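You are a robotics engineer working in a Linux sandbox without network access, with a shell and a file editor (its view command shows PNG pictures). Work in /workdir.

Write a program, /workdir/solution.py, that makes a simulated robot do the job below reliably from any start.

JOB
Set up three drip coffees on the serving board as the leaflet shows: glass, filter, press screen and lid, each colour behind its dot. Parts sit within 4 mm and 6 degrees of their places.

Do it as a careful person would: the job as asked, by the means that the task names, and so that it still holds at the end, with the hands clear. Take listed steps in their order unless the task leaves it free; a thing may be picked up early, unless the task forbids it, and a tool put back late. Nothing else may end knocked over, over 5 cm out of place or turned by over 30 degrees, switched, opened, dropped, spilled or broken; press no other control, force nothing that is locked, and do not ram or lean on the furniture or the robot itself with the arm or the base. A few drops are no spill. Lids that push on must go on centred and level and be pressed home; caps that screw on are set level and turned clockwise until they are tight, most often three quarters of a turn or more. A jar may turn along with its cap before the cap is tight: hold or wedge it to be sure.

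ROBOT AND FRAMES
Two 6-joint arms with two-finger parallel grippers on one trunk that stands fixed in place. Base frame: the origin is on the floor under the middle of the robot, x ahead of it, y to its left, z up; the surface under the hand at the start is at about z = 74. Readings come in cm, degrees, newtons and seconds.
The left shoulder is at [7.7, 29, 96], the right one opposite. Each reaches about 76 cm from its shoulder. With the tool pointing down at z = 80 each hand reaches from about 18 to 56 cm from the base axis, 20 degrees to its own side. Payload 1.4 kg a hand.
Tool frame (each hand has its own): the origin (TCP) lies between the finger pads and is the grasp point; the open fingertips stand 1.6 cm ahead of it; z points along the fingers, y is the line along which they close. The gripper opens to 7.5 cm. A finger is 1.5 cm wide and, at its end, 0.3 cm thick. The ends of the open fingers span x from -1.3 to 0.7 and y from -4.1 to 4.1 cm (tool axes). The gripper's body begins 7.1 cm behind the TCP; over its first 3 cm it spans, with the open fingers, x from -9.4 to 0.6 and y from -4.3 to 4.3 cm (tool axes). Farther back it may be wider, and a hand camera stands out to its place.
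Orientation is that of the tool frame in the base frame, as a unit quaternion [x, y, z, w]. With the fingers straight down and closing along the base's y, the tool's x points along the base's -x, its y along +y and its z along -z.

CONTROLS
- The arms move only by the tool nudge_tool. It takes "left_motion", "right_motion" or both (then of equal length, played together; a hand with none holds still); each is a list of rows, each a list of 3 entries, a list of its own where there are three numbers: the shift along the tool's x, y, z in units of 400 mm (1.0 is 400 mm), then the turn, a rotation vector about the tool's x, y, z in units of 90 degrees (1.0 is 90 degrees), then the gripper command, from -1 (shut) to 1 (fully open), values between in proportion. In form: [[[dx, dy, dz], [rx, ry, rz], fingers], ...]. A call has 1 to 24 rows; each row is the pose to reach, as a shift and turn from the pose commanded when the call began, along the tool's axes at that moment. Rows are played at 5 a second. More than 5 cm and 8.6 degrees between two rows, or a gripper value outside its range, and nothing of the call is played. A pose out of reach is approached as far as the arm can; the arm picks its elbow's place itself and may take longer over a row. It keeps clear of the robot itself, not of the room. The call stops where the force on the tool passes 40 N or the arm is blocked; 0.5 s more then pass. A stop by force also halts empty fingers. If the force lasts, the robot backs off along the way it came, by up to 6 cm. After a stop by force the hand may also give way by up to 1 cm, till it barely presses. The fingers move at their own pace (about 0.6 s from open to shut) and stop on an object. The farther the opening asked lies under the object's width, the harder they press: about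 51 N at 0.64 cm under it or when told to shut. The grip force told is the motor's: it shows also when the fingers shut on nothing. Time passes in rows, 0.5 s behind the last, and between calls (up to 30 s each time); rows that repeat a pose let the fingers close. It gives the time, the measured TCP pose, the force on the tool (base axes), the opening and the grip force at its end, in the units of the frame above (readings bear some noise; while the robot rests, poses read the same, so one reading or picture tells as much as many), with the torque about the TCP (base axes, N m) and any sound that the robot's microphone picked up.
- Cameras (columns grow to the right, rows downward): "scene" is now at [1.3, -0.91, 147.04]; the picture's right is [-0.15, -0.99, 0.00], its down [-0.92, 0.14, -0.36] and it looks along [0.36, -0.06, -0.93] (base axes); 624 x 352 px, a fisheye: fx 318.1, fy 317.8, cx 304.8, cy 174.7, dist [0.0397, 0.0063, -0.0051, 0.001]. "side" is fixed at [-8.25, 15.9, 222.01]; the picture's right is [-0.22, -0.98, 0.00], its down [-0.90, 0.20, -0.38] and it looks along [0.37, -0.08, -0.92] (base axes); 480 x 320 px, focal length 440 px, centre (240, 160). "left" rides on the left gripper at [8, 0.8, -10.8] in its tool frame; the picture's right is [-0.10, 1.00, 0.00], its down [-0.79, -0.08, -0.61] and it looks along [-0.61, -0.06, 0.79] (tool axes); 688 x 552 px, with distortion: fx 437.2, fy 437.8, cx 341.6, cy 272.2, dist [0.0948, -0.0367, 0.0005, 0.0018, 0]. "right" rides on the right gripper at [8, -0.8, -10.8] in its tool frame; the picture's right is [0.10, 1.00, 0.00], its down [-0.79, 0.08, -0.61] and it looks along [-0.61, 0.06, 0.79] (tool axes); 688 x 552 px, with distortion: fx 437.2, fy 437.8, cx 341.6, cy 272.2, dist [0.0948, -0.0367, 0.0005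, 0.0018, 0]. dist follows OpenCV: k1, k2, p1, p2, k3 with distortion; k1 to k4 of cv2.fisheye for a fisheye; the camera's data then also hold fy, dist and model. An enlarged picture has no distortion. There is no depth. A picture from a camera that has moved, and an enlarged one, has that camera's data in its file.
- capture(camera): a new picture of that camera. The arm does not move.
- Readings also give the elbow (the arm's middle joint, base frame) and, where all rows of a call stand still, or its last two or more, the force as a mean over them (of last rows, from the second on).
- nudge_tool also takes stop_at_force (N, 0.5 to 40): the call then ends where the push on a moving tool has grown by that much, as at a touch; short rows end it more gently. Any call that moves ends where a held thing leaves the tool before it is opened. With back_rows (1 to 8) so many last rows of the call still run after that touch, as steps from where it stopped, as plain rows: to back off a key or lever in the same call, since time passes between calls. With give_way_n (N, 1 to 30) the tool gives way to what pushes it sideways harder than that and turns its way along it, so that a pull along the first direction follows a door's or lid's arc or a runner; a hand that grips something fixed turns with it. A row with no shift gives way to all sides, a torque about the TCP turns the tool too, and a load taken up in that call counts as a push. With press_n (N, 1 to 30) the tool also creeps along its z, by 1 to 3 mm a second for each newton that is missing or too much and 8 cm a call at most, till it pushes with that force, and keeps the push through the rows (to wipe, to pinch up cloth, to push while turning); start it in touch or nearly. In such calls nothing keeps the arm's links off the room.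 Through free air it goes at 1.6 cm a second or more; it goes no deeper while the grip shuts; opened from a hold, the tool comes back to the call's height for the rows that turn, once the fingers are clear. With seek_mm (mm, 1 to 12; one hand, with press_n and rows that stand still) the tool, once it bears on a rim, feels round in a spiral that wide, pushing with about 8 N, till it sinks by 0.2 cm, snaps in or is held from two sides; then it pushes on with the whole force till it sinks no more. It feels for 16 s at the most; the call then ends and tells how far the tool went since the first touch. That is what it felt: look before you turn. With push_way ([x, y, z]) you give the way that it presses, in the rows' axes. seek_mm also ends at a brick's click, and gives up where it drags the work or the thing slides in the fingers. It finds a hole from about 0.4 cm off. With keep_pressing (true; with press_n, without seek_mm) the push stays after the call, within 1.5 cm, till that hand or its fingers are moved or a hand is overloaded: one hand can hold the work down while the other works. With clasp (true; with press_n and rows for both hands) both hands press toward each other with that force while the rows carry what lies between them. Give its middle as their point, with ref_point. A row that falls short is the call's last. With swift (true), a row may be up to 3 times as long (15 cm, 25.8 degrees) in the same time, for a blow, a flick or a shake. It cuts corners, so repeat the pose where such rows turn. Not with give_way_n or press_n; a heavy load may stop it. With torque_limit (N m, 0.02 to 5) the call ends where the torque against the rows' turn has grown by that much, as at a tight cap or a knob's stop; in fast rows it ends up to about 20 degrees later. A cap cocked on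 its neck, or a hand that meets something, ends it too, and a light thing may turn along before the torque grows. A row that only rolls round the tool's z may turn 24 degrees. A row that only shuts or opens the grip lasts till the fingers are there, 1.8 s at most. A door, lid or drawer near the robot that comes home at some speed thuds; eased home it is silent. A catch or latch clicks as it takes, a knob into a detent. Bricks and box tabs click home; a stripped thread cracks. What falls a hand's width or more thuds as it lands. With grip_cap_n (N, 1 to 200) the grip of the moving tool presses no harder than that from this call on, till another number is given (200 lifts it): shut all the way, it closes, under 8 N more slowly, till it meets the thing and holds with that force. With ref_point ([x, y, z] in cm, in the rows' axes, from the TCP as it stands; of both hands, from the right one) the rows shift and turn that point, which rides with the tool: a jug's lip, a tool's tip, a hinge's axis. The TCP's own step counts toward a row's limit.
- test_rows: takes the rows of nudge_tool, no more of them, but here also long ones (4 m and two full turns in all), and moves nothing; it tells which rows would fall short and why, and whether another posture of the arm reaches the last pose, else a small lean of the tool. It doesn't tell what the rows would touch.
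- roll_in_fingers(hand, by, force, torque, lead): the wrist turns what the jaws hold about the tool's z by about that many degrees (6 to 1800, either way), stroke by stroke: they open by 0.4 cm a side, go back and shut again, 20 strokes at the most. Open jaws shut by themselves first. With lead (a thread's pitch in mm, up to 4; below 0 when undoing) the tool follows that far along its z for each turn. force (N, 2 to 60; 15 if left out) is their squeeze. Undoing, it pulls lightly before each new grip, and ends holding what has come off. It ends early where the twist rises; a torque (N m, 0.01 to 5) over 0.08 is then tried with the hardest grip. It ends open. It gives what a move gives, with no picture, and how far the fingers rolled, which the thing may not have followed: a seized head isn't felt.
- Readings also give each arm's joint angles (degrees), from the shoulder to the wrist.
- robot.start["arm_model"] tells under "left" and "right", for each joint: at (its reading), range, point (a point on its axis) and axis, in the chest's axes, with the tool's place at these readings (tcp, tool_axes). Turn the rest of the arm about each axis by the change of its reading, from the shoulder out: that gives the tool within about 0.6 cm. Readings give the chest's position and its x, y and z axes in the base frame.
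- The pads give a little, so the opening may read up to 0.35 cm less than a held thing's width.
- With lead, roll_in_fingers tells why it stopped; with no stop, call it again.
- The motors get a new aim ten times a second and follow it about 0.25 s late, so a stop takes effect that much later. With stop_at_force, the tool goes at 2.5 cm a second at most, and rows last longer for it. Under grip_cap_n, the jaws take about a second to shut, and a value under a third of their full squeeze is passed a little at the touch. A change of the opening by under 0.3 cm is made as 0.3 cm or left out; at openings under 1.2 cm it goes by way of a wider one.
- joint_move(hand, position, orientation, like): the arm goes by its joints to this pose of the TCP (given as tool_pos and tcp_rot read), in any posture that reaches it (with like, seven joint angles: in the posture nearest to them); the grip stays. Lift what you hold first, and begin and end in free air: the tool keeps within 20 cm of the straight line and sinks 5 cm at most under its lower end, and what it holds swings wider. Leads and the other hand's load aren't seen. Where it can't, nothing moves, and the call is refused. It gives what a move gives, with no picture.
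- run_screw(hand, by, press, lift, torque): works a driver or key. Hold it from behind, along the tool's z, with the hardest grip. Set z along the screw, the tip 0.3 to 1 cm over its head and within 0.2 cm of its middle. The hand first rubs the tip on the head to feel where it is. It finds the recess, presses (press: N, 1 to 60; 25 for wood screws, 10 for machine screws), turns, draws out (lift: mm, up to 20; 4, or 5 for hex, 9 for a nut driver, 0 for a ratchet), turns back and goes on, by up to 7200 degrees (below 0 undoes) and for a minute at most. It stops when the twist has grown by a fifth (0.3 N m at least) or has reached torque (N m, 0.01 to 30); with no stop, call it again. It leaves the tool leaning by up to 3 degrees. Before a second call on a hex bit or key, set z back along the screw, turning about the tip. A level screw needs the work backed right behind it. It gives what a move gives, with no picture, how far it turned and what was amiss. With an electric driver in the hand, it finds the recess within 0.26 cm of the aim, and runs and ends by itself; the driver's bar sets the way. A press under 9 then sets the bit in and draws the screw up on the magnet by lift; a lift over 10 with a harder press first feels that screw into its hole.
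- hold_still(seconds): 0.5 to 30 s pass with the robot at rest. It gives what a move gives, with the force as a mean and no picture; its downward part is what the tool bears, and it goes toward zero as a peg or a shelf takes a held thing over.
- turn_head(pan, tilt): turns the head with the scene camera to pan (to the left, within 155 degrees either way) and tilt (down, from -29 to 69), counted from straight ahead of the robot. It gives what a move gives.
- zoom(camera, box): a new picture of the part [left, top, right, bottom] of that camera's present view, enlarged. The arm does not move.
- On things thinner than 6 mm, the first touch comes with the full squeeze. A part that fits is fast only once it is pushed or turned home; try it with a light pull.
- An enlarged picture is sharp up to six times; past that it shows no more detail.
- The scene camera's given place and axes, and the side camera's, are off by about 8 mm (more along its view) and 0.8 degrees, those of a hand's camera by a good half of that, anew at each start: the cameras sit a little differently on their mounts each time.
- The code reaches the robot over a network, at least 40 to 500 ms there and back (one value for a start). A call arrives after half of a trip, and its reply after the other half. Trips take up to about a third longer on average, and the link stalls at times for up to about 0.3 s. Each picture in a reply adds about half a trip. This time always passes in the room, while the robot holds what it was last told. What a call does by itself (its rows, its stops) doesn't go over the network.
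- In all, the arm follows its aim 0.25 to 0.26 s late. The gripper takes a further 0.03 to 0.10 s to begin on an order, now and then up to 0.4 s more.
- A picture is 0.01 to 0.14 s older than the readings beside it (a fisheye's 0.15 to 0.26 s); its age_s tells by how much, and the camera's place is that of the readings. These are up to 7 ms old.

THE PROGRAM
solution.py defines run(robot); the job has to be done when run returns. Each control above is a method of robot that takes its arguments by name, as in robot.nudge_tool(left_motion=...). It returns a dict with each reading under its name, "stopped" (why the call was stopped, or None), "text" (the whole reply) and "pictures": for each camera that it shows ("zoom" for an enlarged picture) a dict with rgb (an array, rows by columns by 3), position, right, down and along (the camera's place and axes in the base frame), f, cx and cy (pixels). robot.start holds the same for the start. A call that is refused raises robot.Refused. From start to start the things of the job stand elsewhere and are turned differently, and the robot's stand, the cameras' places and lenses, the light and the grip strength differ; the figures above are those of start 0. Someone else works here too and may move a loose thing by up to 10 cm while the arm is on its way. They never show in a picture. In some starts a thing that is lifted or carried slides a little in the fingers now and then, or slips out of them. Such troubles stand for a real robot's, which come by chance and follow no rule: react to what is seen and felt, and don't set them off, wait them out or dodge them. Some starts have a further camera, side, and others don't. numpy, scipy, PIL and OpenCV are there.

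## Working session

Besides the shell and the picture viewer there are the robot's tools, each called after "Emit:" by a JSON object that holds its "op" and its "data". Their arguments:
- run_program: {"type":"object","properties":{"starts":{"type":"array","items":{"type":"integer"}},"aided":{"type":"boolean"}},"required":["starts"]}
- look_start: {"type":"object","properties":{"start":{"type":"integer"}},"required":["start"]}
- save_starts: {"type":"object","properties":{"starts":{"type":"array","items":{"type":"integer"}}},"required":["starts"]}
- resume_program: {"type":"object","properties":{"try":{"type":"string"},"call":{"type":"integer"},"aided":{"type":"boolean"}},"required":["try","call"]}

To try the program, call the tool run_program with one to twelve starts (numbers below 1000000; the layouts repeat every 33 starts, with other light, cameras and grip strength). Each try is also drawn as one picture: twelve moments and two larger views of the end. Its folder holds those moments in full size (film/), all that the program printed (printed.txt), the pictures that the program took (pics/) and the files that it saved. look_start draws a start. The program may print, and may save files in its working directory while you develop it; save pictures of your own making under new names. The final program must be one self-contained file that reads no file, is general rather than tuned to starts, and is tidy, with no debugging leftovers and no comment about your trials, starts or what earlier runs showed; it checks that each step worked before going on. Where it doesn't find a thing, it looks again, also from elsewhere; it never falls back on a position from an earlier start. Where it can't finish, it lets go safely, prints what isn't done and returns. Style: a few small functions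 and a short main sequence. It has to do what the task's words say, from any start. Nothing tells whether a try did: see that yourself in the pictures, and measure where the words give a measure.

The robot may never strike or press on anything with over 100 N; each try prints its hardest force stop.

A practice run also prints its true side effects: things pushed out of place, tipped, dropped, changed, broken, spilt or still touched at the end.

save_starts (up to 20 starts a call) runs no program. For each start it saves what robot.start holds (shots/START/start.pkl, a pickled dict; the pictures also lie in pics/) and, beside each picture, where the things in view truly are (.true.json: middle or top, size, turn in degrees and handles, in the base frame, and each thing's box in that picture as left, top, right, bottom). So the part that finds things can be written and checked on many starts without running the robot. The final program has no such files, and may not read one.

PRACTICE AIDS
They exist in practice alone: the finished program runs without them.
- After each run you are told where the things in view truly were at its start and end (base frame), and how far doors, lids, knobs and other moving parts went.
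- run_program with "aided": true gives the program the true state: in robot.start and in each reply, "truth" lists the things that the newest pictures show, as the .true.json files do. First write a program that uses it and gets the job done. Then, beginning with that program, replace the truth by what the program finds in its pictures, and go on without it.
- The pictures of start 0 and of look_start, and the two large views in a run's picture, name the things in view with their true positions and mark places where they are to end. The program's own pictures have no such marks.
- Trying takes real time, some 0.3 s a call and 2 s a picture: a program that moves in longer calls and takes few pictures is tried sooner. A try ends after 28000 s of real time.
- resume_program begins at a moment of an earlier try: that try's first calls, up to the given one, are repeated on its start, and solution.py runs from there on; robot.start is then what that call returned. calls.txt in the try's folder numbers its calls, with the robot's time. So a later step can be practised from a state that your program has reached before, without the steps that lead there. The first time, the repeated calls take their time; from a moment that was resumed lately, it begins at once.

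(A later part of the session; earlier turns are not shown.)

```bash
cd /workdir; cat src/10_shapes.py src/20_vision.py
```

```text
"""Set up three drip coffees: glasses, filters, press screens and lids, in the leaflet's order.

All parts are round, so they are found by matching the outlines of their known shapes to the
edges in a picture. The head camera lays out the table and checks every step; the hand cameras
steer each grasp and each placing. Lengths are in cm, angles in degrees, poses are 4 x 4.
"""
from collections import namedtuple
from contextlib import suppress
from dataclasses import dataclass, replace
from functools import cached_property
from itertools import compress, islice, product

import cv2
import numpy as np
from numpy.linalg import inv, norm
from scipy.spatial.transform import Rotation


class Setback(Exception):
    """A step went wrong in a way that a fresh look at the table may mend."""


# ---------------------------------------------------------------- shapes

TABLE, LEAFLET_CLEAR = 74.0, 59.0
UP = np.array([0.0, 0.0, 1.0])
HUES = {"red": 0.0, "yellow": 45.0, "blue": 218.0}
ORDER, COLOURED, KNOBBED = ("glass", "filter", "screen", "lid"), ("filter", "lid"), ("screen", "lid")

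# hull: (radius, height) from the foot up.
# rings: (radius, height, side, half); side 1 is darker inside, -1 darker outside, 0 either;
#        half 1 shows only toward the viewer, -1 only against the background, 0 all round.
# walls: (radius, height, radius, height, side) of the stretches whose silhouette shows.
# leans: those at which it comes to rest when fallen; under: further rings that show then.
Shape = namedtuple("Shape", "hull rings walls leans under")
SHAPES = {
    "glass": Shape(
        [(2.2, 0), (2.4, 0.2), (2.9, 7.5)],
        [(2.9, 7.5, 1, 0), (2.62, 7.5, -1, 0), (2.4, 0.2, 0, 1)],
        [(2.41, 0.3, 2.88, 7.2, 0)],
        [86], [(2.2, 0.8, 0, 1), (2.2, 1.95, 0, -1)]),
    "filter": Shape(
        [(2.1, 0), (2.37, 0.25), (2.37, 0.59), (3.6, 0.6), (3.9, 0.8), (3.81, 0.9), (2.67, 0.91), (2.67, 5.45),
         (2.76, 5.55), (2.76, 5.8)],
        [(2.54, 5.8, 1, 0), (2.76, 5.77, 0, -1), (3.9, 0.8, 0, 0), (3.81, 0.9, 0, 0)],
        [(2.67, 1.2, 2.67, 5.4, 0)],
        [103], [(2.37, 0.25, 0, 0)]),
    "screen": Shape(
        [(2.1, 0), (2.3, 0.12), (2.3, 0.6), (0.3, 0.61), (0.3, 1.8), (0.68, 2.0), (0.68, 3.1), (0.6, 3.2)],
        [(2.32, 0.6, 0, 0), (2.16, 0.6, 0, 0), (2.3, 0.12, 0, 1), (0.6, 3.2, 0, -1)],
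        [(0.3, 0.7, 0.3, 1.8, 0), (0.68, 2.0, 0.68, 3.1, 0)],
        [123], []),
    "lid": Shape(
        [(2.15, 0), (2.33, 0.2), (2.33, 0.6), (2.88, 0.61), (2.9, 0.83), (2.0, 1.1), (0.55, 1.3),
         (0.72, 1.65), (0.72, 2.7), (0.65, 2.8)],
        [(2.9, 0.83, 0, 0), (2.88, 0.61, 0, 1), (0.66, 2.8, 1, -1)],
        [(0.72, 1.65, 0.72, 2.7, 1)],
        [139, 180], [(2.33, 0.2, 0, 0), (2.1, 0, 0, 0)]),
}
COFFEE, MILK = 2.4, 2.0
BOARD_HALF, BOARD_TOP = np.array([6.0, 15.75]), 2.2
RECESSES = [(1.0, 10.5), (1.0, 0.0), (1.0, -10.5)]
RECESS_RADIUS, DOT_RADIUS, DOT_X = 2.61, 1.05, -4.25

# Silhouette of one finger in the tool frame, y counted outward from its pad.
FINGER = np.array([
    (0.63, 2.40, -5.2), (0.63, 1.90, -3.8), (0.64, 1.35, -2.5), (0.65, 0.93, -1.5),
    (0.65, 0.66, -0.5), (0.66, 0.49, 0.5), (0.66, 0.31, 1.45), (0.6, 0.29, 1.6), (0.6, 0.04, 1.6),
    (-0.49, 0.0, 1.3), (-1.52, 0.02, 0.3), (-2.59, 0.06, -1.0), (-4.27, 0.10, -2.5)])


def pose_of(place=(0, 0, 0), axes=np.eye(3)):
    pose = np.eye(4)
    pose[:3, :3], pose[:3, 3] = axes, place
    return pose


def turn(vector):
    return Rotation.from_rotvec(vector, degrees=True).as_matrix()


def spin_of(pose):
    return Rotation.from_matrix(pose[:3, :3]).as_rotvec(degrees=True)


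def about(pivot, axes, shift=0.0):
    """The motion that turns about a point and then shifts."""
    return pose_of(pivot - axes @ pivot + shift, axes)


def apply(pose, points):
    return np.asarray(points, float) @ pose[:3, :3].T + pose[:3, 3]


def unit(vectors):
    return vectors / (norm(vectors, axis=-1, keepdims=True) + 1e-9)


def lean_between(a, b):
    """The turn, as a rotation vector, that brings the upright axis of pose a onto that of pose b."""
    axis = np.cross(a[:3, 2], b[:3, 2])
    return unit(axis) * np.degrees(np.arctan2(norm(axis), a[:3, 2] @ b[:3, 2]))


def bearing(vector):
    return np.degrees(np.arctan2(vector[1], vector[0]))


def ring(radius, height, side=0, middle=(0, 0), toward=0.0, span=360):
    """Edge samples of a level arc, as rows of point, tangent and dark side."""
    count = max(6, int(radius * span / 12))
    angle = np.radians(toward + span * ((np.arange(count) + 0.5) / count - 0.5))
    cos, sin, one = np.cos(angle), np.sin(angle), np.ones(count)
    return np.c_[middle[0] + radius * cos, middle[1] + radius * sin, height * one,
                 -sin, cos, 0 * one, side * one]


def line(start, end, side=0):
    """Edge samples of a straight edge; side 1 is darker on its left."""
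    way = np.subtract(end, start)
    count = max(2, int(norm(way) / 0.25))
    points = start + ((np.arange(count) + 0.5) / count)[:, None] * way
    return np.c_[points, np.tile([*unit(way), side], (count, 1))]


def round_edges(shape, eye, fallen):
    toward = bearing(eye)
    edges = [ring(r, z, side, toward=toward + 180 * (half < 0), span=170 if half else 360) if eye[2] > z
             else ring(r, z, -side, toward=toward, span=170 if half < 0 else 360)
             for r, z, side, half in shape.rings + (shape.under if fallen else [])]
    for r0, z0, r1, z1, side in shape.walls:
        level = r0 + (r1 - r0) * (eye[2] - z0) / (z1 - z0)
        graze = np.arccos(np.clip(level / norm(eye[:2]), -1, 1))
        for sign in (1, -1):
            angle = np.radians(toward) + sign * graze
            out = np.array([np.cos(angle), np.sin(angle), 0])
            edges.append(line(r0 * out + z0 * UP, r1 * out + z1 * UP, side * sign))
    return edges


def board_edges(eye):
    corners = [np.r_[BOARD_HALF * s, BOARD_TOP] for s in ((-1, -1), (1, -1), (1, 1), (-1, 1))]
    edges = [line(a, b, int(np.cross(b - a, eye - a)[2] > 0))
             for a, b in zip(corners, corners[1:] + corners[:1])]
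    for x, y in RECESSES:
        edges += [ring(RECESS_RADIUS, BOARD_TOP, 1, (x, y)), ring(DOT_RADIUS, BOARD_TOP, 0, (DOT_X, y))]
    return edges


def board_hides(points, eye, margin):
    """Which points lie under the board's top and do not show through a recess."""
    depth = BOARD_TOP - points[:, 2:]
    through = points[:, :2] + (eye - points)[:, :2] * depth / (eye[2] - points[:, 2:])
    walled = norm(through[:, None] - RECESSES, axis=2).min(1) > RECESS_RADIUS - margin
    return (depth[:, 0] > 0.1) & (abs(through) < BOARD_HALF + margin).all(1) & walled


def finger_outlines(gap):
    return [(FINGER + [0, gap / 2, 0]) * [1, sign, 1] for sign in (1, -1)]


@dataclass(eq=False)
class Thing:
    """A part, the board or a pair of open fingers; a part's origin is the middle of its foot."""
    kind: str
    pose: np.ndarray
    colour: str = ""
    fallen: bool = False

    @property
    def place(self):
        return self.pose[:3, 3]

    @property
    def size(self):
        """Radius and height of a part."""
        return np.max(SHAPES[self.kind].hull, axis=0)

    @property
    def middle(self):
        return apply(self.pose, self.size[1] / 2 * UP)

    @property
    def span(self):
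        """Heights of a part's lowest and highest point."""
        radii, heights = np.transpose(SHAPES[self.kind].hull)
        axis, rim = self.place[2] + heights * self.pose[2, 2], radii * norm(self.pose[2, :2])
        return (axis - rim).min(), (axis + rim).max()

    @property
    def lean(self):
        return np.degrees(np.arctan2(norm(self.pose[:2, 2]), self.pose[2, 2]))

    def moved(self, motion):
        return replace(self, pose=motion @ self.pose)

    def edges(self, eye):
        eye = apply(inv(self.pose), eye)
        if self.kind == "board":
            edges = board_edges(eye)
        elif self.kind == "fingers":
            edges = [line(a, b, side) for outline, side in zip(finger_outlines(7.5), (1, -1))
                     for a, b in zip(outline, outline[1:])]
        else:
            edges = round_edges(SHAPES[self.kind], eye, self.fallen)
        edges = np.vstack(edges)
        return np.c_[apply(self.pose, edges[:, :3]), edges[:, 3:6] @ self.pose[:3, :3].T, edges[:, 6]]

    def hides(self, points, eye, margin):
        """Which points this thing, grown by the margin, hides from the eye."""
        points, eye = apply(inv(self.pose), points), apply(inv(self.pose), eye)
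        hidden = np.zeros(len(points), bool)
        if self.kind not in SHAPES:
            return board_hides(points, eye, margin) if self.kind == "board" else hidden
        rays, middle = unit(eye - points), UP * self.size[1] / 2
        near = norm(np.cross(middle - points, rays), axis=1) < 5.5
        points, rays = points[near], rays[near]
        lengths = ((middle - points) * rays).sum(1)[:, None] + np.arange(-5, 5, 0.15)
        path = points[:, None] + np.clip(lengths, 0.1, norm(eye - points, axis=1)[:, None])[..., None] * rays[:, None]
        radii, heights = np.transpose(SHAPES[self.kind].hull)
        out = np.hypot(path[..., 0], path[..., 1])
        solid = out < np.interp(path[..., 2], heights, radii + margin, 0, 0)
        if self.kind == "filter":
            solid &= (out > 2.4) | (path[..., 2] < COFFEE)
        elif self.kind == "glass" and self.fallen:
            solid &= points[:, 2:] > MILK
        hidden[near] = solid.any(1)
        return hidden

# ---------------------------------------------------------------- matching outlines to pictures

# share of the outline that lies on edges; merit is that less a toll for an unlikely motion
Match = namedtuple("Match", "motion share merit")


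def camera_pose(picture):
    axes = np.transpose([picture["right"], picture["down"], picture["along"]])
    return pose_of(picture["position"], Rotation.from_matrix(axes).as_matrix())


def to_pixels(picture, points):
    """Pixels of points given in the camera's own frame."""
    depth = np.maximum(points[..., 2], 1e-3)
    x, y = points[..., 0] / depth, points[..., 1] / depth
    r2 = x * x + y * y + 1e-12
    if picture.get("model") == "fisheye":
        angle = np.arctan(np.sqrt(r2))
        gain = angle * np.polyval([*picture["dist"][::-1], 1], angle ** 2) / np.sqrt(r2)
        x, y = x * gain, y * gain
    elif "dist" in picture:
        k1, k2, p1, p2, k3 = picture["dist"]
        gain = np.polyval([k3, k2, k1, 1], np.minimum(r2, 1.5))
        x, y = (x * gain + 2 * p1 * x * y + p2 * (r2 + 2 * x * x),
                y * gain + 2 * p2 * x * y + p1 * (r2 + 2 * y * y))
    return np.stack([x * picture["f"] + picture["cx"],
                     y * picture.get("fy", picture["f"]) + picture["cy"]], -1)


def sample(image, pixels):
    pixels = pixels.astype(np.float32)
    return cv2.remap(image, pixels[..., 0], pixels[..., 1], cv2.INTER_LINEAR, borderMode=cv2.BORDER_REPLICATE)


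class View:
    """A picture, the pose of its camera, and the pixels that the gripper leaves free."""

    def __init__(self, picture, pose):
        self.picture, self.pose = picture, pose
        self.image = cv2.GaussianBlur(picture["rgb"].astype(np.float32), (0, 0), 0.8)
        self.free = np.pad(np.ones(np.subtract(self.image.shape[:2], 6), np.uint8), 3)

    @property
    def eye(self):
        return self.pose[:3, 3]

    def pixels(self, points):
        return to_pixels(self.picture, apply(inv(self.pose), points))

    def scale(self, point):
        """Pixels per cm at a point."""
        return self.picture["f"] / max(apply(inv(self.pose), point)[2], 1.0)

    def shows(self, points):
        return sample(self.free, self.pixels(points)[None])[0] > 0 if len(points) else np.zeros(0, bool)

    def outline(self, things, others=()):
        """The edge samples of the things that lie in the picture and that no thing hides."""
        found = []
        for thing in things:
            edges = thing.edges(self.eye)
            edges = edges[self.shows(edges[:, :3])]
            for other in (*things, *others):
                edges = edges[~other.hides(edges[:, :3], self.eye, -0.04 if other is thing else 0.12)]
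            found.append(edges)
        return np.vstack(found)

    def trace(self, edges):
        """Pixels of edge samples, and the unit normals that point to their left."""
        pixels = self.pixels(edges[:, :3])
        along = unit(self.pixels(edges[:, :3] + 0.01 * edges[:, 3:6]) - pixels)
        return pixels, along[:, ::-1] * [1, -1]

    @cached_property
    def edge_maps(self):
        """Edge evidence at half size for 16 directions: darker that way, then either way."""
        small = cv2.pyrDown(self.image)
        level = cv2.GaussianBlur(small.mean(2), (0, 0), 3)[..., None] + 40
        gx, gy = (cv2.Sobel(small, -1, *d) / level for d in ((1, 0), (0, 1)))
        maps = np.zeros((32, *small.shape[:2]), np.float32)
        for k, angle in enumerate(np.arange(16) * np.pi / 8):
            across = gx * np.float32(np.cos(angle)) + gy * np.float32(np.sin(angle))
            slant = norm(gy * np.float32(np.cos(angle)) - gx * np.float32(np.sin(angle)), axis=2)
            for index, step in ((k, -across.sum(2) / 3 ** 0.5), (k + 16, norm(across, axis=2))):
                step = np.maximum(step - slant, 0)
                maps[index] = cv2.dilate(step / (step + 0.5), np.ones((3, 3)))
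        maps[:, self.free[::2, ::2] == 0] = 0.15
        return maps

    def best_shifts(self, edges, reach):
        """Scores and pixel shifts of the best overlays of the edges within reach pixels, well apart."""
        pixels, normals = self.trace(edges)
        normals = normals * np.where(edges[:, 6:] < 0, -1, 1)
        kinds = np.round(np.arctan2(normals[:, 1], normals[:, 0]) * 8 / np.pi).astype(int) % 16
        half = int(reach / 2) + 1
        _, height, width = self.edge_maps.shape
        total = np.full((2 * half + 1, 2 * half + 1), 0.15 * len(edges), np.float32)
        for kind, (x, y) in zip(kinds + 16 * (edges[:, 6] == 0), np.round(pixels / 2).astype(int) - half):
            x0, y0, x1, y1 = max(x, 0), max(y, 0), min(x + len(total), width), min(y + len(total), height)
            if x0 < x1 and y0 < y1:
                total[y0 - y:y1 - y, x0 - x:x1 - x] += self.edge_maps[kind, y0:y1, x0:x1] - 0.15
        total += cv2.blur(total, (2, 2))
        while True:
            _, score, _, at = cv2.minMaxLoc(total)
            yield score / 2 / max(len(edges), 1), 2.0 * (np.array(at) - half)
            cv2.circle(total, at, 12, 0, -1)

    def best_shift(self, edges, reach):
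        return next(self.best_shifts(edges, reach))

    def nearest_edges(self, edges, reach):
        """For each sample: pixels along its normal to the likeliest edge, and that edge's contrast."""
        pixels, normals = self.trace(edges)
        offsets = np.arange(-reach - 1.5, reach + 1.6, 0.5)
        lines = pixels[:, None] + offsets[:, None] * normals[:, None]
        along = normals[:, None, ::-1] * [1, -1]
        profile = sum(sample(self.image, lines + k * along) for k in (-1.5, 0, 1.5)) / 3
        step = (profile[:, :-4] - profile[:, 4:]) / (profile.mean((1, 2))[:, None, None] + 40)
        side = edges[:, 6:]
        step = np.where(side == 0, norm(step, axis=2), side * step.sum(2) / 3 ** 0.5)
        before, middle, after, offsets = step[:, :-2], step[:, 1:-1], step[:, 2:], offsets[3:-3]
        peaks = np.where((middle > before) & (middle >= after), np.maximum(middle, 0), 0)
        best = np.arange(len(edges)), (np.sqrt(peaks) * np.exp(-(offsets / reach) ** 2)).argmax(1)
        fine = 0.25 * (before - after) / np.minimum(before - 2 * middle + after, -1e-6)
        return offsets[best[1]] + np.clip(fine[best], -0.5, 0.5), peaks[best]

    def even_share(self, edges):
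        """The share of an outline that lies on edges, among its stretches of the worst direction."""
        if len(edges) < 12:
            return 0.0
        (offsets, contrast), (_, normals) = self.nearest_edges(edges, 1.5), self.trace(edges)
        hits = contrast / (contrast + 0.05) * np.exp(-offsets ** 2)
        return np.linalg.eigvals(np.linalg.pinv(normals.T @ normals) @ (normals.T * hits @ normals)).real.min()

    def is_grey(self, points):
        rgb = np.median(sample(self.image, self.pixels(points)[None])[0], axis=0)
        return rgb.min() > max(0.65 * rgb.max(), 18)

    def colour_at(self, points):
        """Name of the colour that most of the points show, or "" if there is none."""
        rgb = sample(self.image, self.pixels(points)[None])
        hue, saturation, _ = cv2.cvtColor(rgb, cv2.COLOR_RGB2HSV)[0].T
        shares = {name: np.mean((abs((hue - at + 180) % 360 - 180) < 20) & (saturation > 0.4))
                  for name, at in HUES.items()}
        name = max(shares, key=shares.get)
        return name if shares[name] > 0.5 else ""


def moved_edges(edges, motion):
    return np.c_[apply(motion, edges[:, :3]), edges[:, 3:6] @ motion[:3, :3].T, edges[:, 6]]


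def refine(view, outline, motion, spread, reaches):
    """Move an outline as one body, from a first motion on, till it lies on the picture's edges.

    spread tells how far off it may be: cm along x, y, z and degrees about them.
    """
    if len(outline) < 12:
        return Match(motion, 0.0, 0.0)
    origin = outline[:, :3].mean(0)
    for reach in reaches:
        edges = moved_edges(outline, motion)
        offsets, contrast = view.nearest_edges(edges, reach)
        pixels, normals = view.trace(edges)
        slopes = ((view.pixels(edges[:, :3] + 0.01 * np.eye(3)[:, None]) - pixels) * normals).sum(2).T / 0.01
        pivot = apply(motion, origin)
        slopes = np.c_[slopes, np.radians(np.cross(edges[:, :3] - pivot, slopes))]
        gone = np.r_[pivot - origin, spin_of(motion)]
        prior, step = 1 / np.square(spread), np.zeros(6)
        for _ in range(6):
            weights = contrast / (contrast + 0.1) / (1 + ((offsets - slopes @ step) / (reach / 3)) ** 2)
            step = np.linalg.solve(slopes.T * weights @ slopes + np.diag(prior),
                                   slopes.T * weights @ offsets - prior * gone)
        motion = about(pivot, turn(step[3:]), step[:3]) @ motion
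    share = np.mean(contrast / (contrast + 0.05) * np.exp(-(offsets - slopes @ step) ** 2))
    return Match(motion, share, share - 0.015 * prior @ (gone + step) ** 2)


def best_match(view, things, others, motions, spread, reaches):
    """The best fit from several first motions, the first of which decides what is in sight."""
    outline = view.outline([thing.moved(motions[0]) for thing in things], others)
    outline = moved_edges(outline, inv(motions[0]))
    return max((refine(view, outline, motion, spread, reaches) for motion in motions), key=lambda match: match.merit)


def first_guesses(view, edges, reach, depth, lean):
    """Motions that lay the edges roughly over the picture's, the best first, and few at any one spot."""
    middle = np.median(edges[:, :3], axis=0)
    ray, scale = unit(middle - view.eye), view.scale(middle)
    level, guesses, chosen = unit(np.cross(ray, UP)), [], []
    for far, pitch, roll in product(steps(depth, 0.5), steps(lean, 3.0), steps(min(lean, 6.0), 4.0)):
        motion = about(middle, turn(pitch * level + roll * ray), far * ray)
        overlays = view.best_shifts(moved_edges(edges[::len(edges) // 200 + 1], motion), reach * scale)
        for score, shift in islice(overlays, max(int(reach), 1)):
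            aim = middle + view.pose[:3, :2] @ shift / scale
            swing = turn(np.degrees(np.cross(ray, unit(aim - view.eye))))
            guesses.append((score, aim, about(view.eye, swing) @ motion))
    for _, aim, motion in sorted(guesses, key=lambda guess: -guess[0]):
        if len(chosen) < 16 and sum(norm(aim - other) < 2 for other, _ in chosen) < 8:
            chosen.append((aim, motion))
    return [motion for _, motion in chosen]


def locate(view, things, others=(), reach=2.0, depth=1.5, lean=4.0, spread=None):
    """Search for the things around where they are thought to be, then refine the best guesses.

    They may be reach cm off across the view, depth cm along it, and lean by lean degrees.
    """
    edges = view.outline(things, others)
    if len(edges) < 12:
        return Match(np.eye(4), 0.0, 0.0)
    yaw = lean if things[-1].kind == "board" or things[-1].lean > 15 else 0.2
    spread = spread or [max(reach, depth)] * 3 + [lean, lean, yaw]
    starts = first_guesses(view, edges, reach, depth, lean) + [np.eye(4)]
    match = best_match(view, things, others, starts, spread, (5, 3, 2))
    middle = np.median(edges[:, :3], axis=0)
    ray = unit(middle - view.eye)
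    level = unit(np.cross(ray, UP))
    down = 3 * np.cross(ray, level) / view.scale(middle)
    for _ in range(3):
        pivot, last = apply(match.motion, middle), match
        hops = [about(pivot, turn(pitch * min(lean, 2.0) * level), far * ray + drop * down)
                for far, pitch, drop in product((0, -0.4, 0.4), (0, -1, 1), (0, -1, 1)) if abs(pitch) + abs(drop) < 2]
        match = best_match(view, things, others, [hop @ match.motion for hop in hops], spread, (3, 2, 1.5))
        if match.merit < last.merit + 0.02:
            break
    return best_match(view, things, others, [match.motion], spread, (2, 1.5, 1.5))


def steps(limit, step):
    count = int(np.ceil(limit / step - 0.3))
    return step * np.arange(-count, count + 1)
```

```bash
cd /workdir; cat src/30_survey.py src/40_arm.py
```

```text
# ---------------------------------------------------------------- finding things on the table

UPRIGHT, LEANING, FALLEN = [3, 3, 0.02, 0.1, 0.1, 0.1], [3, 3, 0.1, 4, 4, 0.1], [3, 3, 0.05, 0.5, 0.5, 8]
LEAST_SHARE = {"board": 0.48, "filter": 0.42, "glass": 0.46, "lid": 0.55, "screen": 0.42}


def slide_to(view, thing, shift):
    """The motion along the table that moves a thing's picture by so many pixels."""
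    ray = thing.place + view.pose[:3, :2] @ shift / view.scale(thing.place) - view.eye
    return pose_of(view.eye + ray * (thing.place[2] - view.eye[2]) / ray[2] - thing.place)


def board_guesses(view):
    """The likeliest place of the board at each of several distances."""
    for x in (40, 47, 54, 61):
        guesses = []
        for y, yaw in product(range(-18, 19, 9), range(-24, 25, 3)):
            board = Thing("board", pose_of((x, y, TABLE), turn(yaw * UP)))
            score, shift = view.best_shift(board.edges(view.eye)[::6], 5 * view.scale(board.place))
            guesses.append((score, board.moved(slide_to(view, board, shift))))
        yield max(guesses, key=lambda guess: guess[0])[1]


def find_board(view, guesses, load, slack):
    """The board; load stands on it, in its frame, and slack scales its height and lean."""
    fits = []
    for board in guesses:
        match = locate(view, [board], [part.moved(board.pose) for part in load], 1.5, 3 * slack, 2 * slack,
                       spread=[3, 3, 3 * slack, 2 * slack, 2 * slack, 3])
        fits.append((match.share, board.moved(match.motion)))
    share, board = max(fits, key=lambda fit: fit[0])
    if share < LEAST_SHARE["board"]:
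        raise Setback("the board is not found")
    return board


def dot_colours(view, board):
    colours = [view.colour_at(apply(board.pose, ring(0.5, BOARD_TOP, 0, (DOT_X, y))[:, :3])) for _, y in RECESSES]
    if sorted(colours) != sorted(HUES):
        raise Setback("the dots cannot be told apart")
    return colours


def shown_colour(view, part):
    """The colour of a filter's wall or of a lid's top."""
    toward = bearing(apply(inv(part.pose), view.eye))
    spots = (ring(2.7, 3.0, toward=toward, span=100) if part.kind == "filter"
             else ring(2.0, 1.17, toward=toward, span=200))
    return view.colour_at(apply(part.pose, spots[:, :3]))


def shows_knob(view, part):
    return view.is_grey(apply(part.pose, ring(0.3, part.size[1])[:, :3]))


def seen_at(view, part, others):
    """The part as the head sees it in or near its seat, or None."""
    upright = locate(view, [part], others, 0.6, 0.0, 0.0, spread=[0.5, 0.5, 0.01, 0.05, 0.05, 0.05])
    leaning = locate(view, [part], others, 1.2, 0.0, 6.0, spread=[0.5, 0.5, 0.15, 5.0, 5.0, 0.2])
    match = leaning if leaning.merit > upright.merit + 0.05 else upright
    seen = part.moved(match.motion)
    if part.kind in KNOBBED and not shows_knob(view, seen):
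        return None
    fits = match.share > (0.56 if part.kind == "lid" else 0.38)
    return seen if fits and (not part.colour or shown_colour(view, seen) == part.colour) else None


def resting(kind, spot, ground, lean, heading):
    """A part with its middle over a spot, leaning toward a heading."""
    part = Thing(kind, pose_of(axes=turn(heading * UP) @ turn((0, lean, 0))), fallen=lean > 80)
    return part.moved(pose_of(np.r_[spot[:2] - part.middle[:2], ground - part.span[0]]))


def resting_places(kind, board, fallen):
    """A grid of places with the ways in which a part may rest there: upright, on the board's edge or fallen."""
    spots = [np.array([x, y, TABLE]) for x, y in product(range(24, 84, 6), range(-66, 67, 6))]
    spots += [apply(board.pose, (x, y, BOARD_TOP)) for x, y in product((-4, 3), range(-15, 16, 5))]
    if fallen:
        return [[resting(kind, spot, spot[2], *way) for way in product(SHAPES[kind].leans, range(0, 360, 10))]
                for spot in spots if spot[0] < LEAFLET_CLEAR + 4]
    places = [[resting(kind, spot, spot[2], 0, 0)] for spot in spots]
    for out in np.array([(1, 0, 0), (-1, 0, 0), (0, 1, 0), (0, -1, 0)]) if kind in KNOBBED else []:
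        along, heading = np.cross(UP, out), bearing(board.pose[:3, :3] @ out)
        for far in steps(abs(along[:2]) @ BOARD_HALF, 5):
            spot = apply(board.pose, out * (abs(out[:2]) @ BOARD_HALF + 2) + along * far)
            places.append([resting(kind, spot, TABLE, lean, heading) for lean in (32, 44, 56)])
    return places


def rough_places(view, places):
    """For each place the few ways of resting whose outline finds edges near by, moved onto them."""
    for ways in places:
        overlays = [(*view.best_shift(view.outline([part])[::2], 3.8 * view.scale(part.place)), part) for part in ways]
        for score, shift, part in sorted(overlays, key=lambda overlay: -overlay[0])[:3]:
            if score > 0.25:
                yield part.moved(slide_to(view, part, shift))


def candidates(view, places, known):
    """Parts that may rest near these places, with how well each fits."""
    for part in rough_places(view, places):
        _, shift = view.best_shift(view.outline([part], known)[::2], 1.2 * view.scale(part.place))
        starts = [slide_to(view, part, shift + nudge) for nudge in ((0, 0), (0, 3), (0, -3))]
        spread = FALLEN if part.fallen else LEANING if part.lean > 15 else UPRIGHT
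        match = best_match(view, [part], known, starts, spread, (3, 2, 1.5, 1.5))
        part = part.moved(match.motion)
        share = match.share if spread is UPRIGHT else view.even_share(view.outline([part], known))
        if share > (0.35 if part.fallen else LEAST_SHARE[part.kind]):
            part.colour = shown_colour(view, part) if part.kind in COLOURED else ""
            steel = part.kind != "screen" or view.is_grey(apply(part.pose, ring(1.5, 0.3)[:, :3]))
            knob = part.kind != "lid" or part.fallen or shows_knob(view, part)
            if steel and knob and view.shows(part.edges(view.eye)[:, :3]).mean() > 0.7:
                yield share, part, view


def stands_free(part, things, margin):
    """Whether a part keeps a margin from the things; a raised or leaning part has to rest on the board."""
    def keeps_off(thing):
        if thing.kind != "board":
            return norm((thing.middle - part.middle)[:2]) - thing.size[0] > part.size[0] + margin
        past_edge = (abs(apply(inv(thing.pose), part.middle)[:2]) - BOARD_HALF).max()
        if part.span[0] > TABLE + BOARD_TOP / 2:
            return past_edge < 0
        return 0.8 < past_edge < 3.6 if part.lean > 15 and not part.fallen else past_edge > part.size[0] + margin

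    return all(map(keeps_off, things))


def find_parts(views, wanted, known, fallen=False):
    """Those of the wanted (kind, colour) pairs that the views show beside the known things, the board first."""
    wanted, found = list(wanted), []
    for kind in [kind for kind in LEAST_SHARE if kind in dict(wanted)]:
        places, options = resting_places(kind, known[0], fallen), []
        spots = [ways[0].middle for ways in places]
        off_centre = [abs(view.pixels(spots) / view.free.shape[::-1] - 0.5).max(1) for view in views]
        for k, view in enumerate(views):
            best_shown = (np.argmin(off_centre, 0) == k) & (off_centre[k] < 0.5)
            options += candidates(view, compress(places, best_shown), known)
        for _, part, view in sorted(options, key=lambda option: -option[0]):
            if ((kind, part.colour) in wanted and stands_free(part, known + found, -1.2)
                    and len(view.outline([part], known + found)) > 0.5 * len(view.outline([part]))):
                wanted.remove((kind, part.colour))
                found.append(part)
    return found


class Head:
    def __init__(self, robot):
        self.robot, self.mount, self.pan, self.scene = robot, np.eye(4), None, None

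    def views(self, pan, aims, half):
        """Enlarged views round the aims, reaching half pixels of the plain picture to each side."""
        if pan != self.pan:
            self.robot.turn_head(pan=pan, tilt=58)
            self.pan, self.scene = pan, self.robot.capture(camera="scene")["pictures"]["scene"]
        scene = self.scene
        middles = View(scene, camera_pose(scene) @ self.mount).pixels(aims)
        views = []
        for x, y in np.clip(middles, half, np.subtract(scene["rgb"].shape[1::-1], half)).tolist():
            picture = self.robot.zoom(camera="scene", box=[x - half, y - half, x + half, y + half])["pictures"]["zoom"]
            views.append(View(picture, camera_pose(picture) @ self.mount))
        return views

    def level(self, views, board):
        """Correct the camera's pose so that the board lies flat on the table; gives the board."""
        fix = about(views[0].eye, turn(np.degrees(np.cross(board.pose[:3, 2], UP))))
        fix = pose_of(UP * (TABLE - apply(fix, board.place)[2])) @ fix
        self.mount = self.mount @ inv(views[0].pose) @ fix @ views[0].pose
        for view in views:
            view.pose = fix @ view.pose
        return board.moved(fix)


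# ---------------------------------------------------------------- an arm with its camera

FULL_STRETCH, FULL_BEND, WRIST = 51.35, 98, (-4.4, 0, -16.67)


def tool_axes(heading, tilt):
    """Fingers pointing down, then tilted forward along a heading; they close level."""
    return Rotation.from_euler("ZY", [heading, 180 - tilt], degrees=True).as_matrix()


def between(start, goal, share):
    return about(start[:3, 3], turn(share * spin_of(goal @ inv(start))), share * (goal - start)[:3, 3]) @ start


def apart(a, b):
    """Distance and angle between two poses."""
    return norm((a - b)[:3, 3]), norm(spin_of(inv(a) @ b))


def steps_along(corners, pace, swing):
    """Poses on the straight lines through the corners, at most pace cm and swing degrees apart."""
    poses = []
    for start, goal in zip(corners, corners[1:]):
        count = int(max(np.divide(apart(start, goal), (pace, swing))) + 0.99)
        poses += [between(start, goal, (k + 1) / count) for k in range(count)]
    return poses or corners[-1:]


def shifted(pose, shift):
    return pose_of(shift) @ pose


class Arm:
    """Poses are where the tool truly is: the motors' reading plus the error that the camera saw."""

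    def __init__(self, robot, name):
        self.robot, self.name = robot, name
        self.side = 1 if name == "left" else -1
        self.shoulder = np.array([6.0, 30.0 * self.side, 96.0])
        self.rest = pose_of((22, 48 * self.side, 98), tool_axes(40 * self.side, 10))
        self.ready = pose_of((44, 22 * self.side, 94), tool_axes(-12 * self.side, 27))
        self.error = np.eye(4)
        self.opening = 7.5
        self.held = self.source = None
        self.note(robot.start)
        self.mount = self.given_mount = None

    def note(self, reply):
        axes = Rotation.from_quat(reply[self.name + "_tcp_rot"]).as_matrix()
        self.reading = pose_of(reply[self.name + "_tool_pos"], axes)
        self.gap = reply[self.name + "_finger_gap"]

    @property
    def pose(self):
        return about(self.reading[:3, 3], self.error[:3, :3], self.error[:3, 3]) @ self.reading

    def correct(self, motion):
        """Take in that fixed things appeared moved by this motion, if the arm can be that far off."""
        true = inv(motion) @ self.pose
        distance, angle = apart(true, self.reading)
        likely = distance < 4.2 and angle < 14
        if likely:
            self.error = pose_of((true - self.reading)[:3, 3], true[:3, :3] @ self.reading[:3, :3].T)
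        return likely

    def look(self):
        picture = self.robot.capture(camera=self.name)["pictures"][self.name]
        self.reading = camera_pose(picture) @ inv(self.given_mount)
        view = View(picture, self.pose @ self.mount)
        for outline in finger_outlines(self.gap):
            corners = np.vstack([outline, outline[0] - 2 * UP, outline[-1] + (-4, 0, -4)])
            hull = cv2.convexHull(view.pixels(apply(self.pose, corners)).astype(np.int32))
            cv2.fillPoly(view.free, [hull], 0)
            cv2.polylines(view.free, [hull], True, 0, 9)
        view.free[int(view.pixels(apply(self.pose, (0.7, 0, -6.0)))[1]):] = 0
        return view

    def calibrate(self):
        """Find how the camera sits on the gripper from the outline of the open fingers."""
        self.set_fingers(7.5)
        picture = self.robot.capture(camera=self.name)["pictures"][self.name]
        self.mount = self.given_mount = inv(self.reading) @ camera_pose(picture)
        view, fingers = View(picture, self.mount), Thing("fingers", np.eye(4))
        match = locate(view, [fingers], reach=1.6, depth=1.2, lean=0, spread=[0.7] * 6)
        if match.share > 0.35:
            self.mount = inv(match.motion) @ self.mount

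    def as_read(self, pose):
        return pose_of(pose[:3, 3] - self.error[:3, 3], self.error[:3, :3].T @ pose[:3, :3])

    def posture(self, pose):
        """Distance from the shoulder to the wrist's first joint, and how far that joint is bent down."""
        pose = self.as_read(pose)
        wrist = apply(pose, WRIST)
        out = unit((wrist - self.shoulder) * (1, 1, 0))
        along = unit(out * (pose[:3, 2] @ out) + UP * pose[2, 2])
        span = wrist - 7.38 * along - self.shoulder - 2 * out
        forearm = bearing((span @ out, span[2])) - np.degrees(np.arccos(min(norm(span) / 51.6, 1)))
        return norm(span), forearm - bearing((along @ out, along[2]))

    def within_reach(self, pose):
        """The pose, drawn in as far as the arm's length asks and tilted out as far as the wrist's range asks."""
        for _ in range(4):
            too_far, too_bent = np.maximum(np.subtract(self.posture(pose), (FULL_STRETCH, FULL_BEND)), 0)
            inward = unit((self.shoulder - pose[:3, 3]) * (1, 1, 0))
            pose = about(pose[:3, 3], turn(0.3 * too_bent * np.cross(UP, inward)), too_far * inward) @ pose
        return pose

    def rows(self, poses):
        moves = [inv(self.reading) @ self.as_read(self.within_reach(pose)) for pose in poses]
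        return {self.name + "_motion": [[(move[:3, 3] / 40).tolist(), (spin_of(move) / 90).tolist(),
                                         self.opening / 3.75 - 1] for move in moves]}

    def reaches(self, first, second):
        return "fall short" not in self.robot.test_rows(**self.rows([self.ready, first, self.ready, second]))["text"]

    def move(self, *goals, pace=4.0):
        """Go along straight lines through the goals, at pace cm a row, easing out at the end."""
        poses = [self.pose] + steps_along([self.pose, *goals], pace, 7)
        poses[-1:] = [between(poses[-2], poses[-1], 0.7), poses[-1]]
        for first in range(1, len(poses), 24):
            part = poses[first:first + 24]
            reply = self.robot.nudge_tool(**self.rows(part))
            self.note(reply)
            short, _ = apart(self.pose, self.within_reach(part[-1]))
            if reply["stopped"] or short > (0.9 if first + 24 < len(poses) else 3.0):
                raise Setback(f"the {self.name} arm did not get there ({reply['stopped'] or 'out of reach'})")

    def settle(self, goal, tolerance):
        """Make up for what the joints' friction leaves undone; the height counts half."""
        for _ in range(6):
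            if norm((goal - self.pose)[:3, 3] * (1, 1, 0.5)) > tolerance:
                self.move(goal, pace=0.6)

    def set_fingers(self, opening, **options):
        self.opening = opening
        self.note(self.robot.nudge_tool(**self.rows([self.pose] * 5), **options))
```

```bash
cd /workdir; cat src/50_plan.py src/60_hands.py
```

```text
# ---------------------------------------------------------------- planning

# Heights of the grasp over the part's foot, the gap read there, the openings with and without room to spare,
# the foot's height over the foot of what bears the part, and how far the part dips into that.
Grip = namedtuple("Grip", "height highest width wide narrow seat dip")
GRIPS = {"glass": Grip(5.0, 6.5, 5.5, 7.5, 7.5, 1.2, 1.0),
         "filter": Grip(2.9, 5.2, 5.4, 7.5, 7.5, 6.9, 0.6),
         "screen": Grip(2.85, 2.9, 1.3, 4.5, 2.1, COFFEE, 3.4),
         "lid": Grip(2.5, 2.8, 1.4, 4.5, 3.6, 5.2, 0.6)}
# For a fallen part: the height of the grasp, the gap read there, and a lean from which it drops onto its foot.
FALLEN_GRIPS = {"glass": (3.6, 5.25, 20), "filter": (4.2, 5.4, 35), "screen": (0.35, 4.6, 45), "lid": (0.7, 5.8, 60)}
PAD, CAMERA = np.array([-0.15, 0.0, 0.9]), np.array([8.7, 0.0, -11.7])
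CAMERA_CLEAR = 2.2
Plan = namedtuple("Plan", "cost arm part grasp goal release")


def grip_of(part):
    grip, (height, width, _) = GRIPS[part.kind], FALLEN_GRIPS[part.kind]
    return grip._replace(height=height, width=width, wide=7.5, narrow=7.5) if part.fallen else grip


def hand_balls(opening):
    """The gripper, its camera and the wrist as rows of centre and radius, in the tool frame."""
    balls = [(*point, 0.2) for outline in finger_outlines(opening) for point in outline]
    balls += [(x, y, z, 1.2) for x in (-8.5, -4.5, -0.4) for y in (-5, -2.5, 0, 2.5, 5) for z in (-8, -11)]
    return np.array(balls + [(*CAMERA, 2.6), (4.5, 0, -12.0, 2.2), (-4.4, 0, -15, 4.5), (-4.4, 0, -21, 4.5)])


def clearance(balls, pose, obstacles):
    """The least room between the balls, carried to a pose, and the things that stand about."""
    points, room = apply(pose, balls[:, :3]), np.inf
    for thing in obstacles:
        local = apply(inv(thing.pose), points)
        if thing.kind == "board":
            aside, over = (abs(local[:, :2]) - BOARD_HALF).max(1), local[:, 2] - BOARD_TOP
        else:
            radii, heights = np.transpose(SHAPES[thing.kind].hull)
            widest = np.interp(local[:, 2] - balls[:, 3] - 0.5, heights, np.maximum.accumulate(radii[::-1])[::-1])
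            aside = np.hypot(*local[:, :2].T) - widest
            over = np.maximum(local[:, 2] - heights[-1], TABLE - thing.place[2] - local[:, 2])
        room = min(room, (np.hypot(np.maximum(aside, 0), np.maximum(over, 0)) - balls[:, 3]).min())
    return room


def strain(arm, pose, lift, balls, obstacles):
    """What speaks against a tool pose: little room, and little reach left to lift."""
    stretch, bend = arm.posture(shifted(pose, lift * UP))
    if stretch > FULL_STRETCH or bend > FULL_BEND or apply(pose, CAMERA)[2] < TABLE + CAMERA_CLEAR - 0.2:
        return np.inf
    room = clearance(balls, pose, obstacles)
    return 4 * max(2.5 - room, 0) ** 2 + 1.5 * max(stretch - 48.5, 0) ** 2 if room > 0.3 else np.inf


def best_hold(arm, part, height, tilt, lift, obstacles):
    """Cost and tool pose of the best way to have the pads round a standing part."""
    middle, lean = apply(part.pose, height * UP), turn(lean_between(np.eye(4), part.pose))
    radial, balls, best = bearing(middle - arm.shoulder), hand_balls(GRIPS[part.kind].narrow), (np.inf, None)
    for swing in sorted(steps(84, 12), key=abs):
        if abs(swing) / 12 > best[0]:
            break
        axes = lean @ tool_axes(radial + swing, tilt)
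        pose = pose_of(middle - axes @ PAD, axes)
        best = min(best, (abs(swing) / 12 + strain(arm, pose, lift, balls, obstacles), pose), key=lambda hold: hold[0])
    return best


def beside(place, things):
    """The things other than the parts stacked at a place."""
    return [thing for thing in things if thing.kind == "board" or norm((thing.place - place)[:2]) > 2]


def plans_for(arm, part, goal, things):
    """The ways in which an arm can bring a part to a goal, holding it at one tilt to its axis.

    Over the board the tilt stays small enough for the hand camera to see the seat.
    """
    grip, others = GRIPS[part.kind], beside(part.place, things)
    for tilt in range(15, 43 if goal[2, 3] > TABLE + 0.5 else 67, 3):
        camera_drop = (tool_axes(0, tilt) @ (PAD - CAMERA))[2]
        height = max(grip.height, camera_drop + CAMERA_CLEAR)
        if height > grip.highest:
            return
        taking, grasp = best_hold(arm, part, height, tilt, 0.5, others)
        if grasp is not None:
            giving, release = best_hold(arm, replace(part, pose=goal), height, tilt, grip.dip + 1.5,
                                        beside(goal[:3, 3], others))
            if release is not None:
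                yield Plan(taking + giving + ((tilt - 27) / 8) ** 2, arm, part, grasp, goal, release)


def holds_at(arm, point, orientations, obstacles):
    """Costs and tool poses with the open pads round a point, for the orientations that the wrist can take."""
    for axes in orientations:
        pose = pose_of(point - axes @ PAD, axes)
        out = unit((apply(pose, WRIST) - arm.shoulder) * (1, 1, 0))
        untwisted = axes[:, 1] @ np.cross(UP, out)
        cost = 3 * (1 - untwisted) + strain(arm, pose, 1.5, hand_balls(7.5), obstacles)
        if untwisted > -0.25 and axes[:, 2] @ out > -0.35 and cost < np.inf:
            yield cost, pose


def rightings(arm, part, spot, obstacles):
    """The ways to swing a fallen part onto its foot at a spot or, at a cost, to lay it there the better way round."""
    (height, _, safe_lean), top, out = FALLEN_GRIPS[part.kind], part.pose[:3, 2], unit((spot - arm.shoulder)[:2])
    tilts = range(-40, 51, 10)
    across = [turn(roll * top) @ tool_axes(bearing(top) + flip, tilt)
              for roll, flip, tilt in product((0, 15, -15), (0, 180), tilts)]
    level = [tool_axes(bearing(out) + swing, tilt) for swing, tilt in product(steps(90, 30), tilts)]
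    for (taking, grasp), (giving, release) in product(holds_at(arm, apply(part.pose, height * UP), across, obstacles),
                                                      holds_at(arm, spot + 3 * UP, level, obstacles)):
        goal = part.moved(release @ inv(grasp))
        drop = (TABLE + 0.1 - goal.span[0]) * UP
        turned = abs(goal.lean - SHAPES[part.kind].leans[0]) < 6 and goal.pose[:2, 2] @ out < 0.15
        if goal.lean < safe_lean or turned:
            slant = 3 * abs(grasp[2, 1]) + 12 * max(-grasp[2, 0] - 0.55, 0)
            cost = taking + giving + slant + (20 if turned else goal.lean / 5)
            yield Plan(cost, arm, part, grasp, shifted(goal.pose, drop), shifted(release, drop))


def drawn_in(arm, pose):
    """The pose, drawn toward the shoulder till it is well in front of the leaflet."""
    out = (pose[:3, 3] - arm.shoulder) * (1, 1, 0)
    return shifted(pose, -out * max(pose[0, 3] - LEAFLET_CLEAR, 0) / max(out[0], 1))


def route(arm, goal, obstacles, lowest=0.0):
    """Waypoints to a goal, or over it, that keep off the shoulder and the leaflet and clear the obstacles."""
    balls, start = hand_balls(max(arm.gap, arm.opening)), arm.pose
    if arm.held:
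        rim = ring(arm.held.size[0] - 0.2, -0.6)[::8, :3]
        balls = np.vstack([balls, np.c_[apply(arm.held.pose, rim), np.full(len(rim), 0.2)]])
    corners = [start, drawn_in(arm, start), drawn_in(arm, goal), goal]
    if apart(start, goal)[1] > 100:
        middle = (corners[1] + corners[2])[:3, 3] / 2
        corners.insert(2, pose_of(middle, tool_axes(bearing(middle - arm.shoulder), 15)))
    nearest = min(33, *(norm((pose[:3, 3] - arm.shoulder)[:2]) for pose in (start, goal)))
    path, heights = [], []
    for pose in [start] + steps_along(corners, 2.5, 6):
        out = (pose[:3, 3] - arm.shoulder) * (1, 1, 0)
        path.append(shifted(pose, unit(out) * max(nearest - norm(out), 0) - pose[2, 3] * UP))
        height = max(pose[2, 3], lowest)
        while height < 104 and clearance(balls, arm.within_reach(shifted(path[-1], height * UP)), obstacles) < 2.2:
            height += 0.7
        heights.append(height)
    index = np.arange(len(path))
    slopes = 2.0 * np.maximum(abs(index[:, None] - index) - 1, 0)
    return [shifted(pose, height * UP) for pose, height in zip(path, (heights - slopes).max(1))]


# ---------------------------------------------------------------- taking and placing

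SQUEEZE, PLAY = 22, 0.35


def backward(pose):
    return unit(pose[:3, 0] * (1, 1, 0))


def misfit(part, seat):
    """How far a part is beside its seat, how far over it, and by how much it leans."""
    offset = apply(inv(seat), part.place)
    return norm(offset[:2]), offset[2], norm(lean_between(part.pose, seat))


def is_seated(part, seat):
    """Whether a part has sunk into its seat, whose walls then keep it within 0.25 cm of the middle."""
    aside, over, lean = misfit(part, seat)
    return aside < 0.8 and -0.8 < over < min(GRIPS[part.kind].dip - 0.27, 0.7) and lean < 4.5


def sight(arm, view, things, others, reach):
    """Find things of known place in a view, and correct the arm's pose by them."""
    others = [thing for thing in others if thing not in things] + ([arm.held.moved(arm.pose)] if arm.held else [])
    match = locate(view, things, others, reach, min(reach, 2.0), min(2 * reach, 6.0))
    if match.share < 0.35 or not arm.correct(match.motion):
        raise Setback(f"the {things[0].kind} is not where it was")
    view.pose = inv(match.motion) @ view.pose


def holds(arm):
    return arm.held is not None and abs(arm.gap - grip_of(arm.held).width) < 0.6


def watch_hold(arm, others=(), doubts=(0.1, 1.0, 3.0)):
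    """Take a picture and measure in it how the held part lies in the fingers.

    The search widens by the doubts, in cm, and a wider one has to fit clearly better.
    """
    if not holds(arm):
        raise Setback(f"the {arm.held.kind} is not in the fingers")
    view = arm.look()
    pose, view.pose = view.pose, arm.mount
    others, match = [thing.moved(inv(arm.pose)) for thing in others], Match(np.eye(4), 0.0, 0.0)
    for doubt in doubts:
        if match.share < 0.52:
            wider = locate(view, [arm.held], others, doubt, 0.6 * doubt, 6 * doubt,
                           spread=[doubt / 2, 0.1, doubt / 2, 1.5, 6 * doubt, 1.5])
            match = wider if wider.merit > match.merit + 0.05 else match
    if match.share > 0.33:
        arm.held = arm.held.moved(match.motion)
    elif not others:
        raise Setback(f"the {arm.held.kind} cannot be made out in the fingers")
    view.pose = pose
    return view


def rise(arm, height):
    arm.move(shifted(arm.pose, height * UP), pace=1.5)


def short_of(part, grasp, distance):
    """The grasp, drawn back along the part's axis, or straight up if the part has fallen."""
    return shifted(grasp, distance * (UP if part.fallen else part.pose[:3, 2]))


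def look_over(arm, part, grasp, things):
    """Bring the open fingers over a part, on the way to its grasp, and take a picture."""
    grip = grip_of(part)
    room = clearance(hand_balls(grip.wide), grasp, [thing for thing in things if thing is not part])
    arm.opening = grip.wide if room > 1 else grip.narrow
    hover = short_of(part, grasp, part.span[1] + 4.3 - grasp[2, 3])
    arm.move(*route(arm, shifted(hover, 3 * backward(grasp)), things))
    return arm.look()


def examine(arm, part, grasp, things):
    """Measure from close by which way, and how far, a part leans that does not stand upright."""
    view, others = look_over(arm, part, grasp, things), [thing for thing in things if thing is not part]
    guesses = [part.moved(about(part.middle, turn(swing * UP))) for swing in steps(75 * part.fallen, 15)]
    match, guess = max(((locate(view, [guess], others, 2.5, 1.5, 8.0), guess) for guess in guesses),
                       key=lambda fit: fit[0].merit)
    if match.share > 0.35:
        seen = guess.moved(match.motion)
        lean = part.lean if part.fallen else seen.lean
        part.pose = resting(part.kind, part.middle, part.span[0], lean, bearing(seen.pose[:3, 2])).pose


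def take(arm, part, grasp, things):
    """Grasp a part, on the table or on a stack, and lift it."""
    usual_error, view = arm.error, look_over(arm, part, grasp, things)
    column = [thing for thing in things[::-1] if thing not in beside(part.place, things)]
    sight(arm, view, column, things, 3.5)
    if part.colour and shown_colour(view, part) != part.colour:
        raise Setback(f"the {part.kind} has another colour")
    above = max(part.span[1] + 1.8, arm.pose[2, 3] - 1) - grasp[2, 3]
    arm.move(short_of(part, grasp, above), short_of(part, grasp, 1.2), pace=1.5)
    sight(arm, arm.look(), column, things, 0.6)
    arm.settle(grasp, 0.18)
    if apart(arm.pose, grasp)[0] > 0.6:
        raise Setback(f"the fingers did not get round the {part.kind}")
    arm.set_fingers(0, grip_cap_n=SQUEEZE)
    _, _, axis, foot = (inv(arm.pose) @ part.pose)[:3].T
    arm.held = replace(part, pose=pose_of(foot * (1, 0, 1), turn((0, bearing(axis[[2, 0]]), 0))))
    arm.source = part.pose, grasp, arm.error
    if not holds(arm):
        raise Setback(f"the fingers missed the {part.kind}")
    rise(arm, max(3, GRIPS[part.kind].dip + 1))
    arm.error = usual_error


def carrying_pose(arm, release, seat, height):
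    """The tool pose, near the planned one, that has the held part square over its seat."""
    part = arm.held.moved(release)
    return about(part.place, turn(lean_between(part.pose, seat)), seat[:3, 3] + height * UP - part.place) @ release


def lower_into(arm, seat, release, base, things):
    """Line the held part up with its seat by the things of base, lower it, and tell if it got there."""
    dip, reach = GRIPS[arm.held.kind].dip, 3.5
    for _ in range(5):
        sight(arm, watch_hold(arm), base, things, reach)
        goal, reach = carrying_pose(arm, release, seat, dip + 1.0), 0.6
        distance, angle = apart(arm.pose, goal)
        if distance < 0.4 and angle < 2:
            break
        arm.move(goal, pace=1.5)
    else:
        raise Setback(f"the {arm.held.kind} cannot be lined up")
    arm.settle(carrying_pose(arm, release, seat, dip + 0.3), 0.13)
    arm.move(carrying_pose(arm, release, seat, 0.08), pace=0.6)
    sight(arm, watch_hold(arm, base, (0.1, 1.0)), base, things, 0.3)
    part = arm.held.moved(arm.pose)
    if is_seated(part, shifted(seat, 0.15 * UP)) and misfit(part, seat)[0] < PLAY:
        arm.settle(carrying_pose(arm, release, seat, 0.08), 0.1)
    return is_seated(arm.held.moved(arm.pose), seat)


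def let_go(arm):
    """Open the fingers and draw them clear; gives the part as it was left."""
    part, arm.held = arm.held.moved(arm.pose), None
    arm.set_fingers(grip_of(part).narrow)
    rise(arm, 4.5)
    return part


def put(arm, seat, release, base, things):
    """Set the held part into its seat; gives the part as the hand camera then sees it."""
    hover = GRIPS[arm.held.kind].dip + 3.5
    arm.move(*route(arm, shifted(carrying_pose(arm, release, seat, hover), 2 * backward(release)), things))
    for _ in range(3):
        if lower_into(arm, seat, release, base, things):
            break
        rise(arm, hover - 1)
    else:
        raise Setback(f"the {arm.held.kind} does not go into its place")
    part = let_go(arm)
    arm.move(shifted(arm.pose, 4 * backward(arm.pose)), pace=1.5)
    view = arm.look()
    sight(arm, view, base, things + [part], 1.0)
    return part.moved(locate(view, [part], things, 0.6, 0.5, 3.0).motion)


def set_down(arm, place, release, things):
    """Leave the held part at a place that asks for no lining up."""
    rise(arm, 4)
    arm.move(*route(arm, carrying_pose(arm, release, place, 4), things))
    arm.move(*[carrying_pose(arm, release, place, height) for height in (2, 0.1)], pace=0.8)
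    return let_go(arm)


def put_back(arm, things):
    """Return the held part to where it was taken from."""
    with suppress(Setback):
        watch_hold(arm, things)
    usual_error, (place, grasp, arm.error) = arm.error, arm.source
    set_down(arm, place, grasp, things)
    arm.error = usual_error
```

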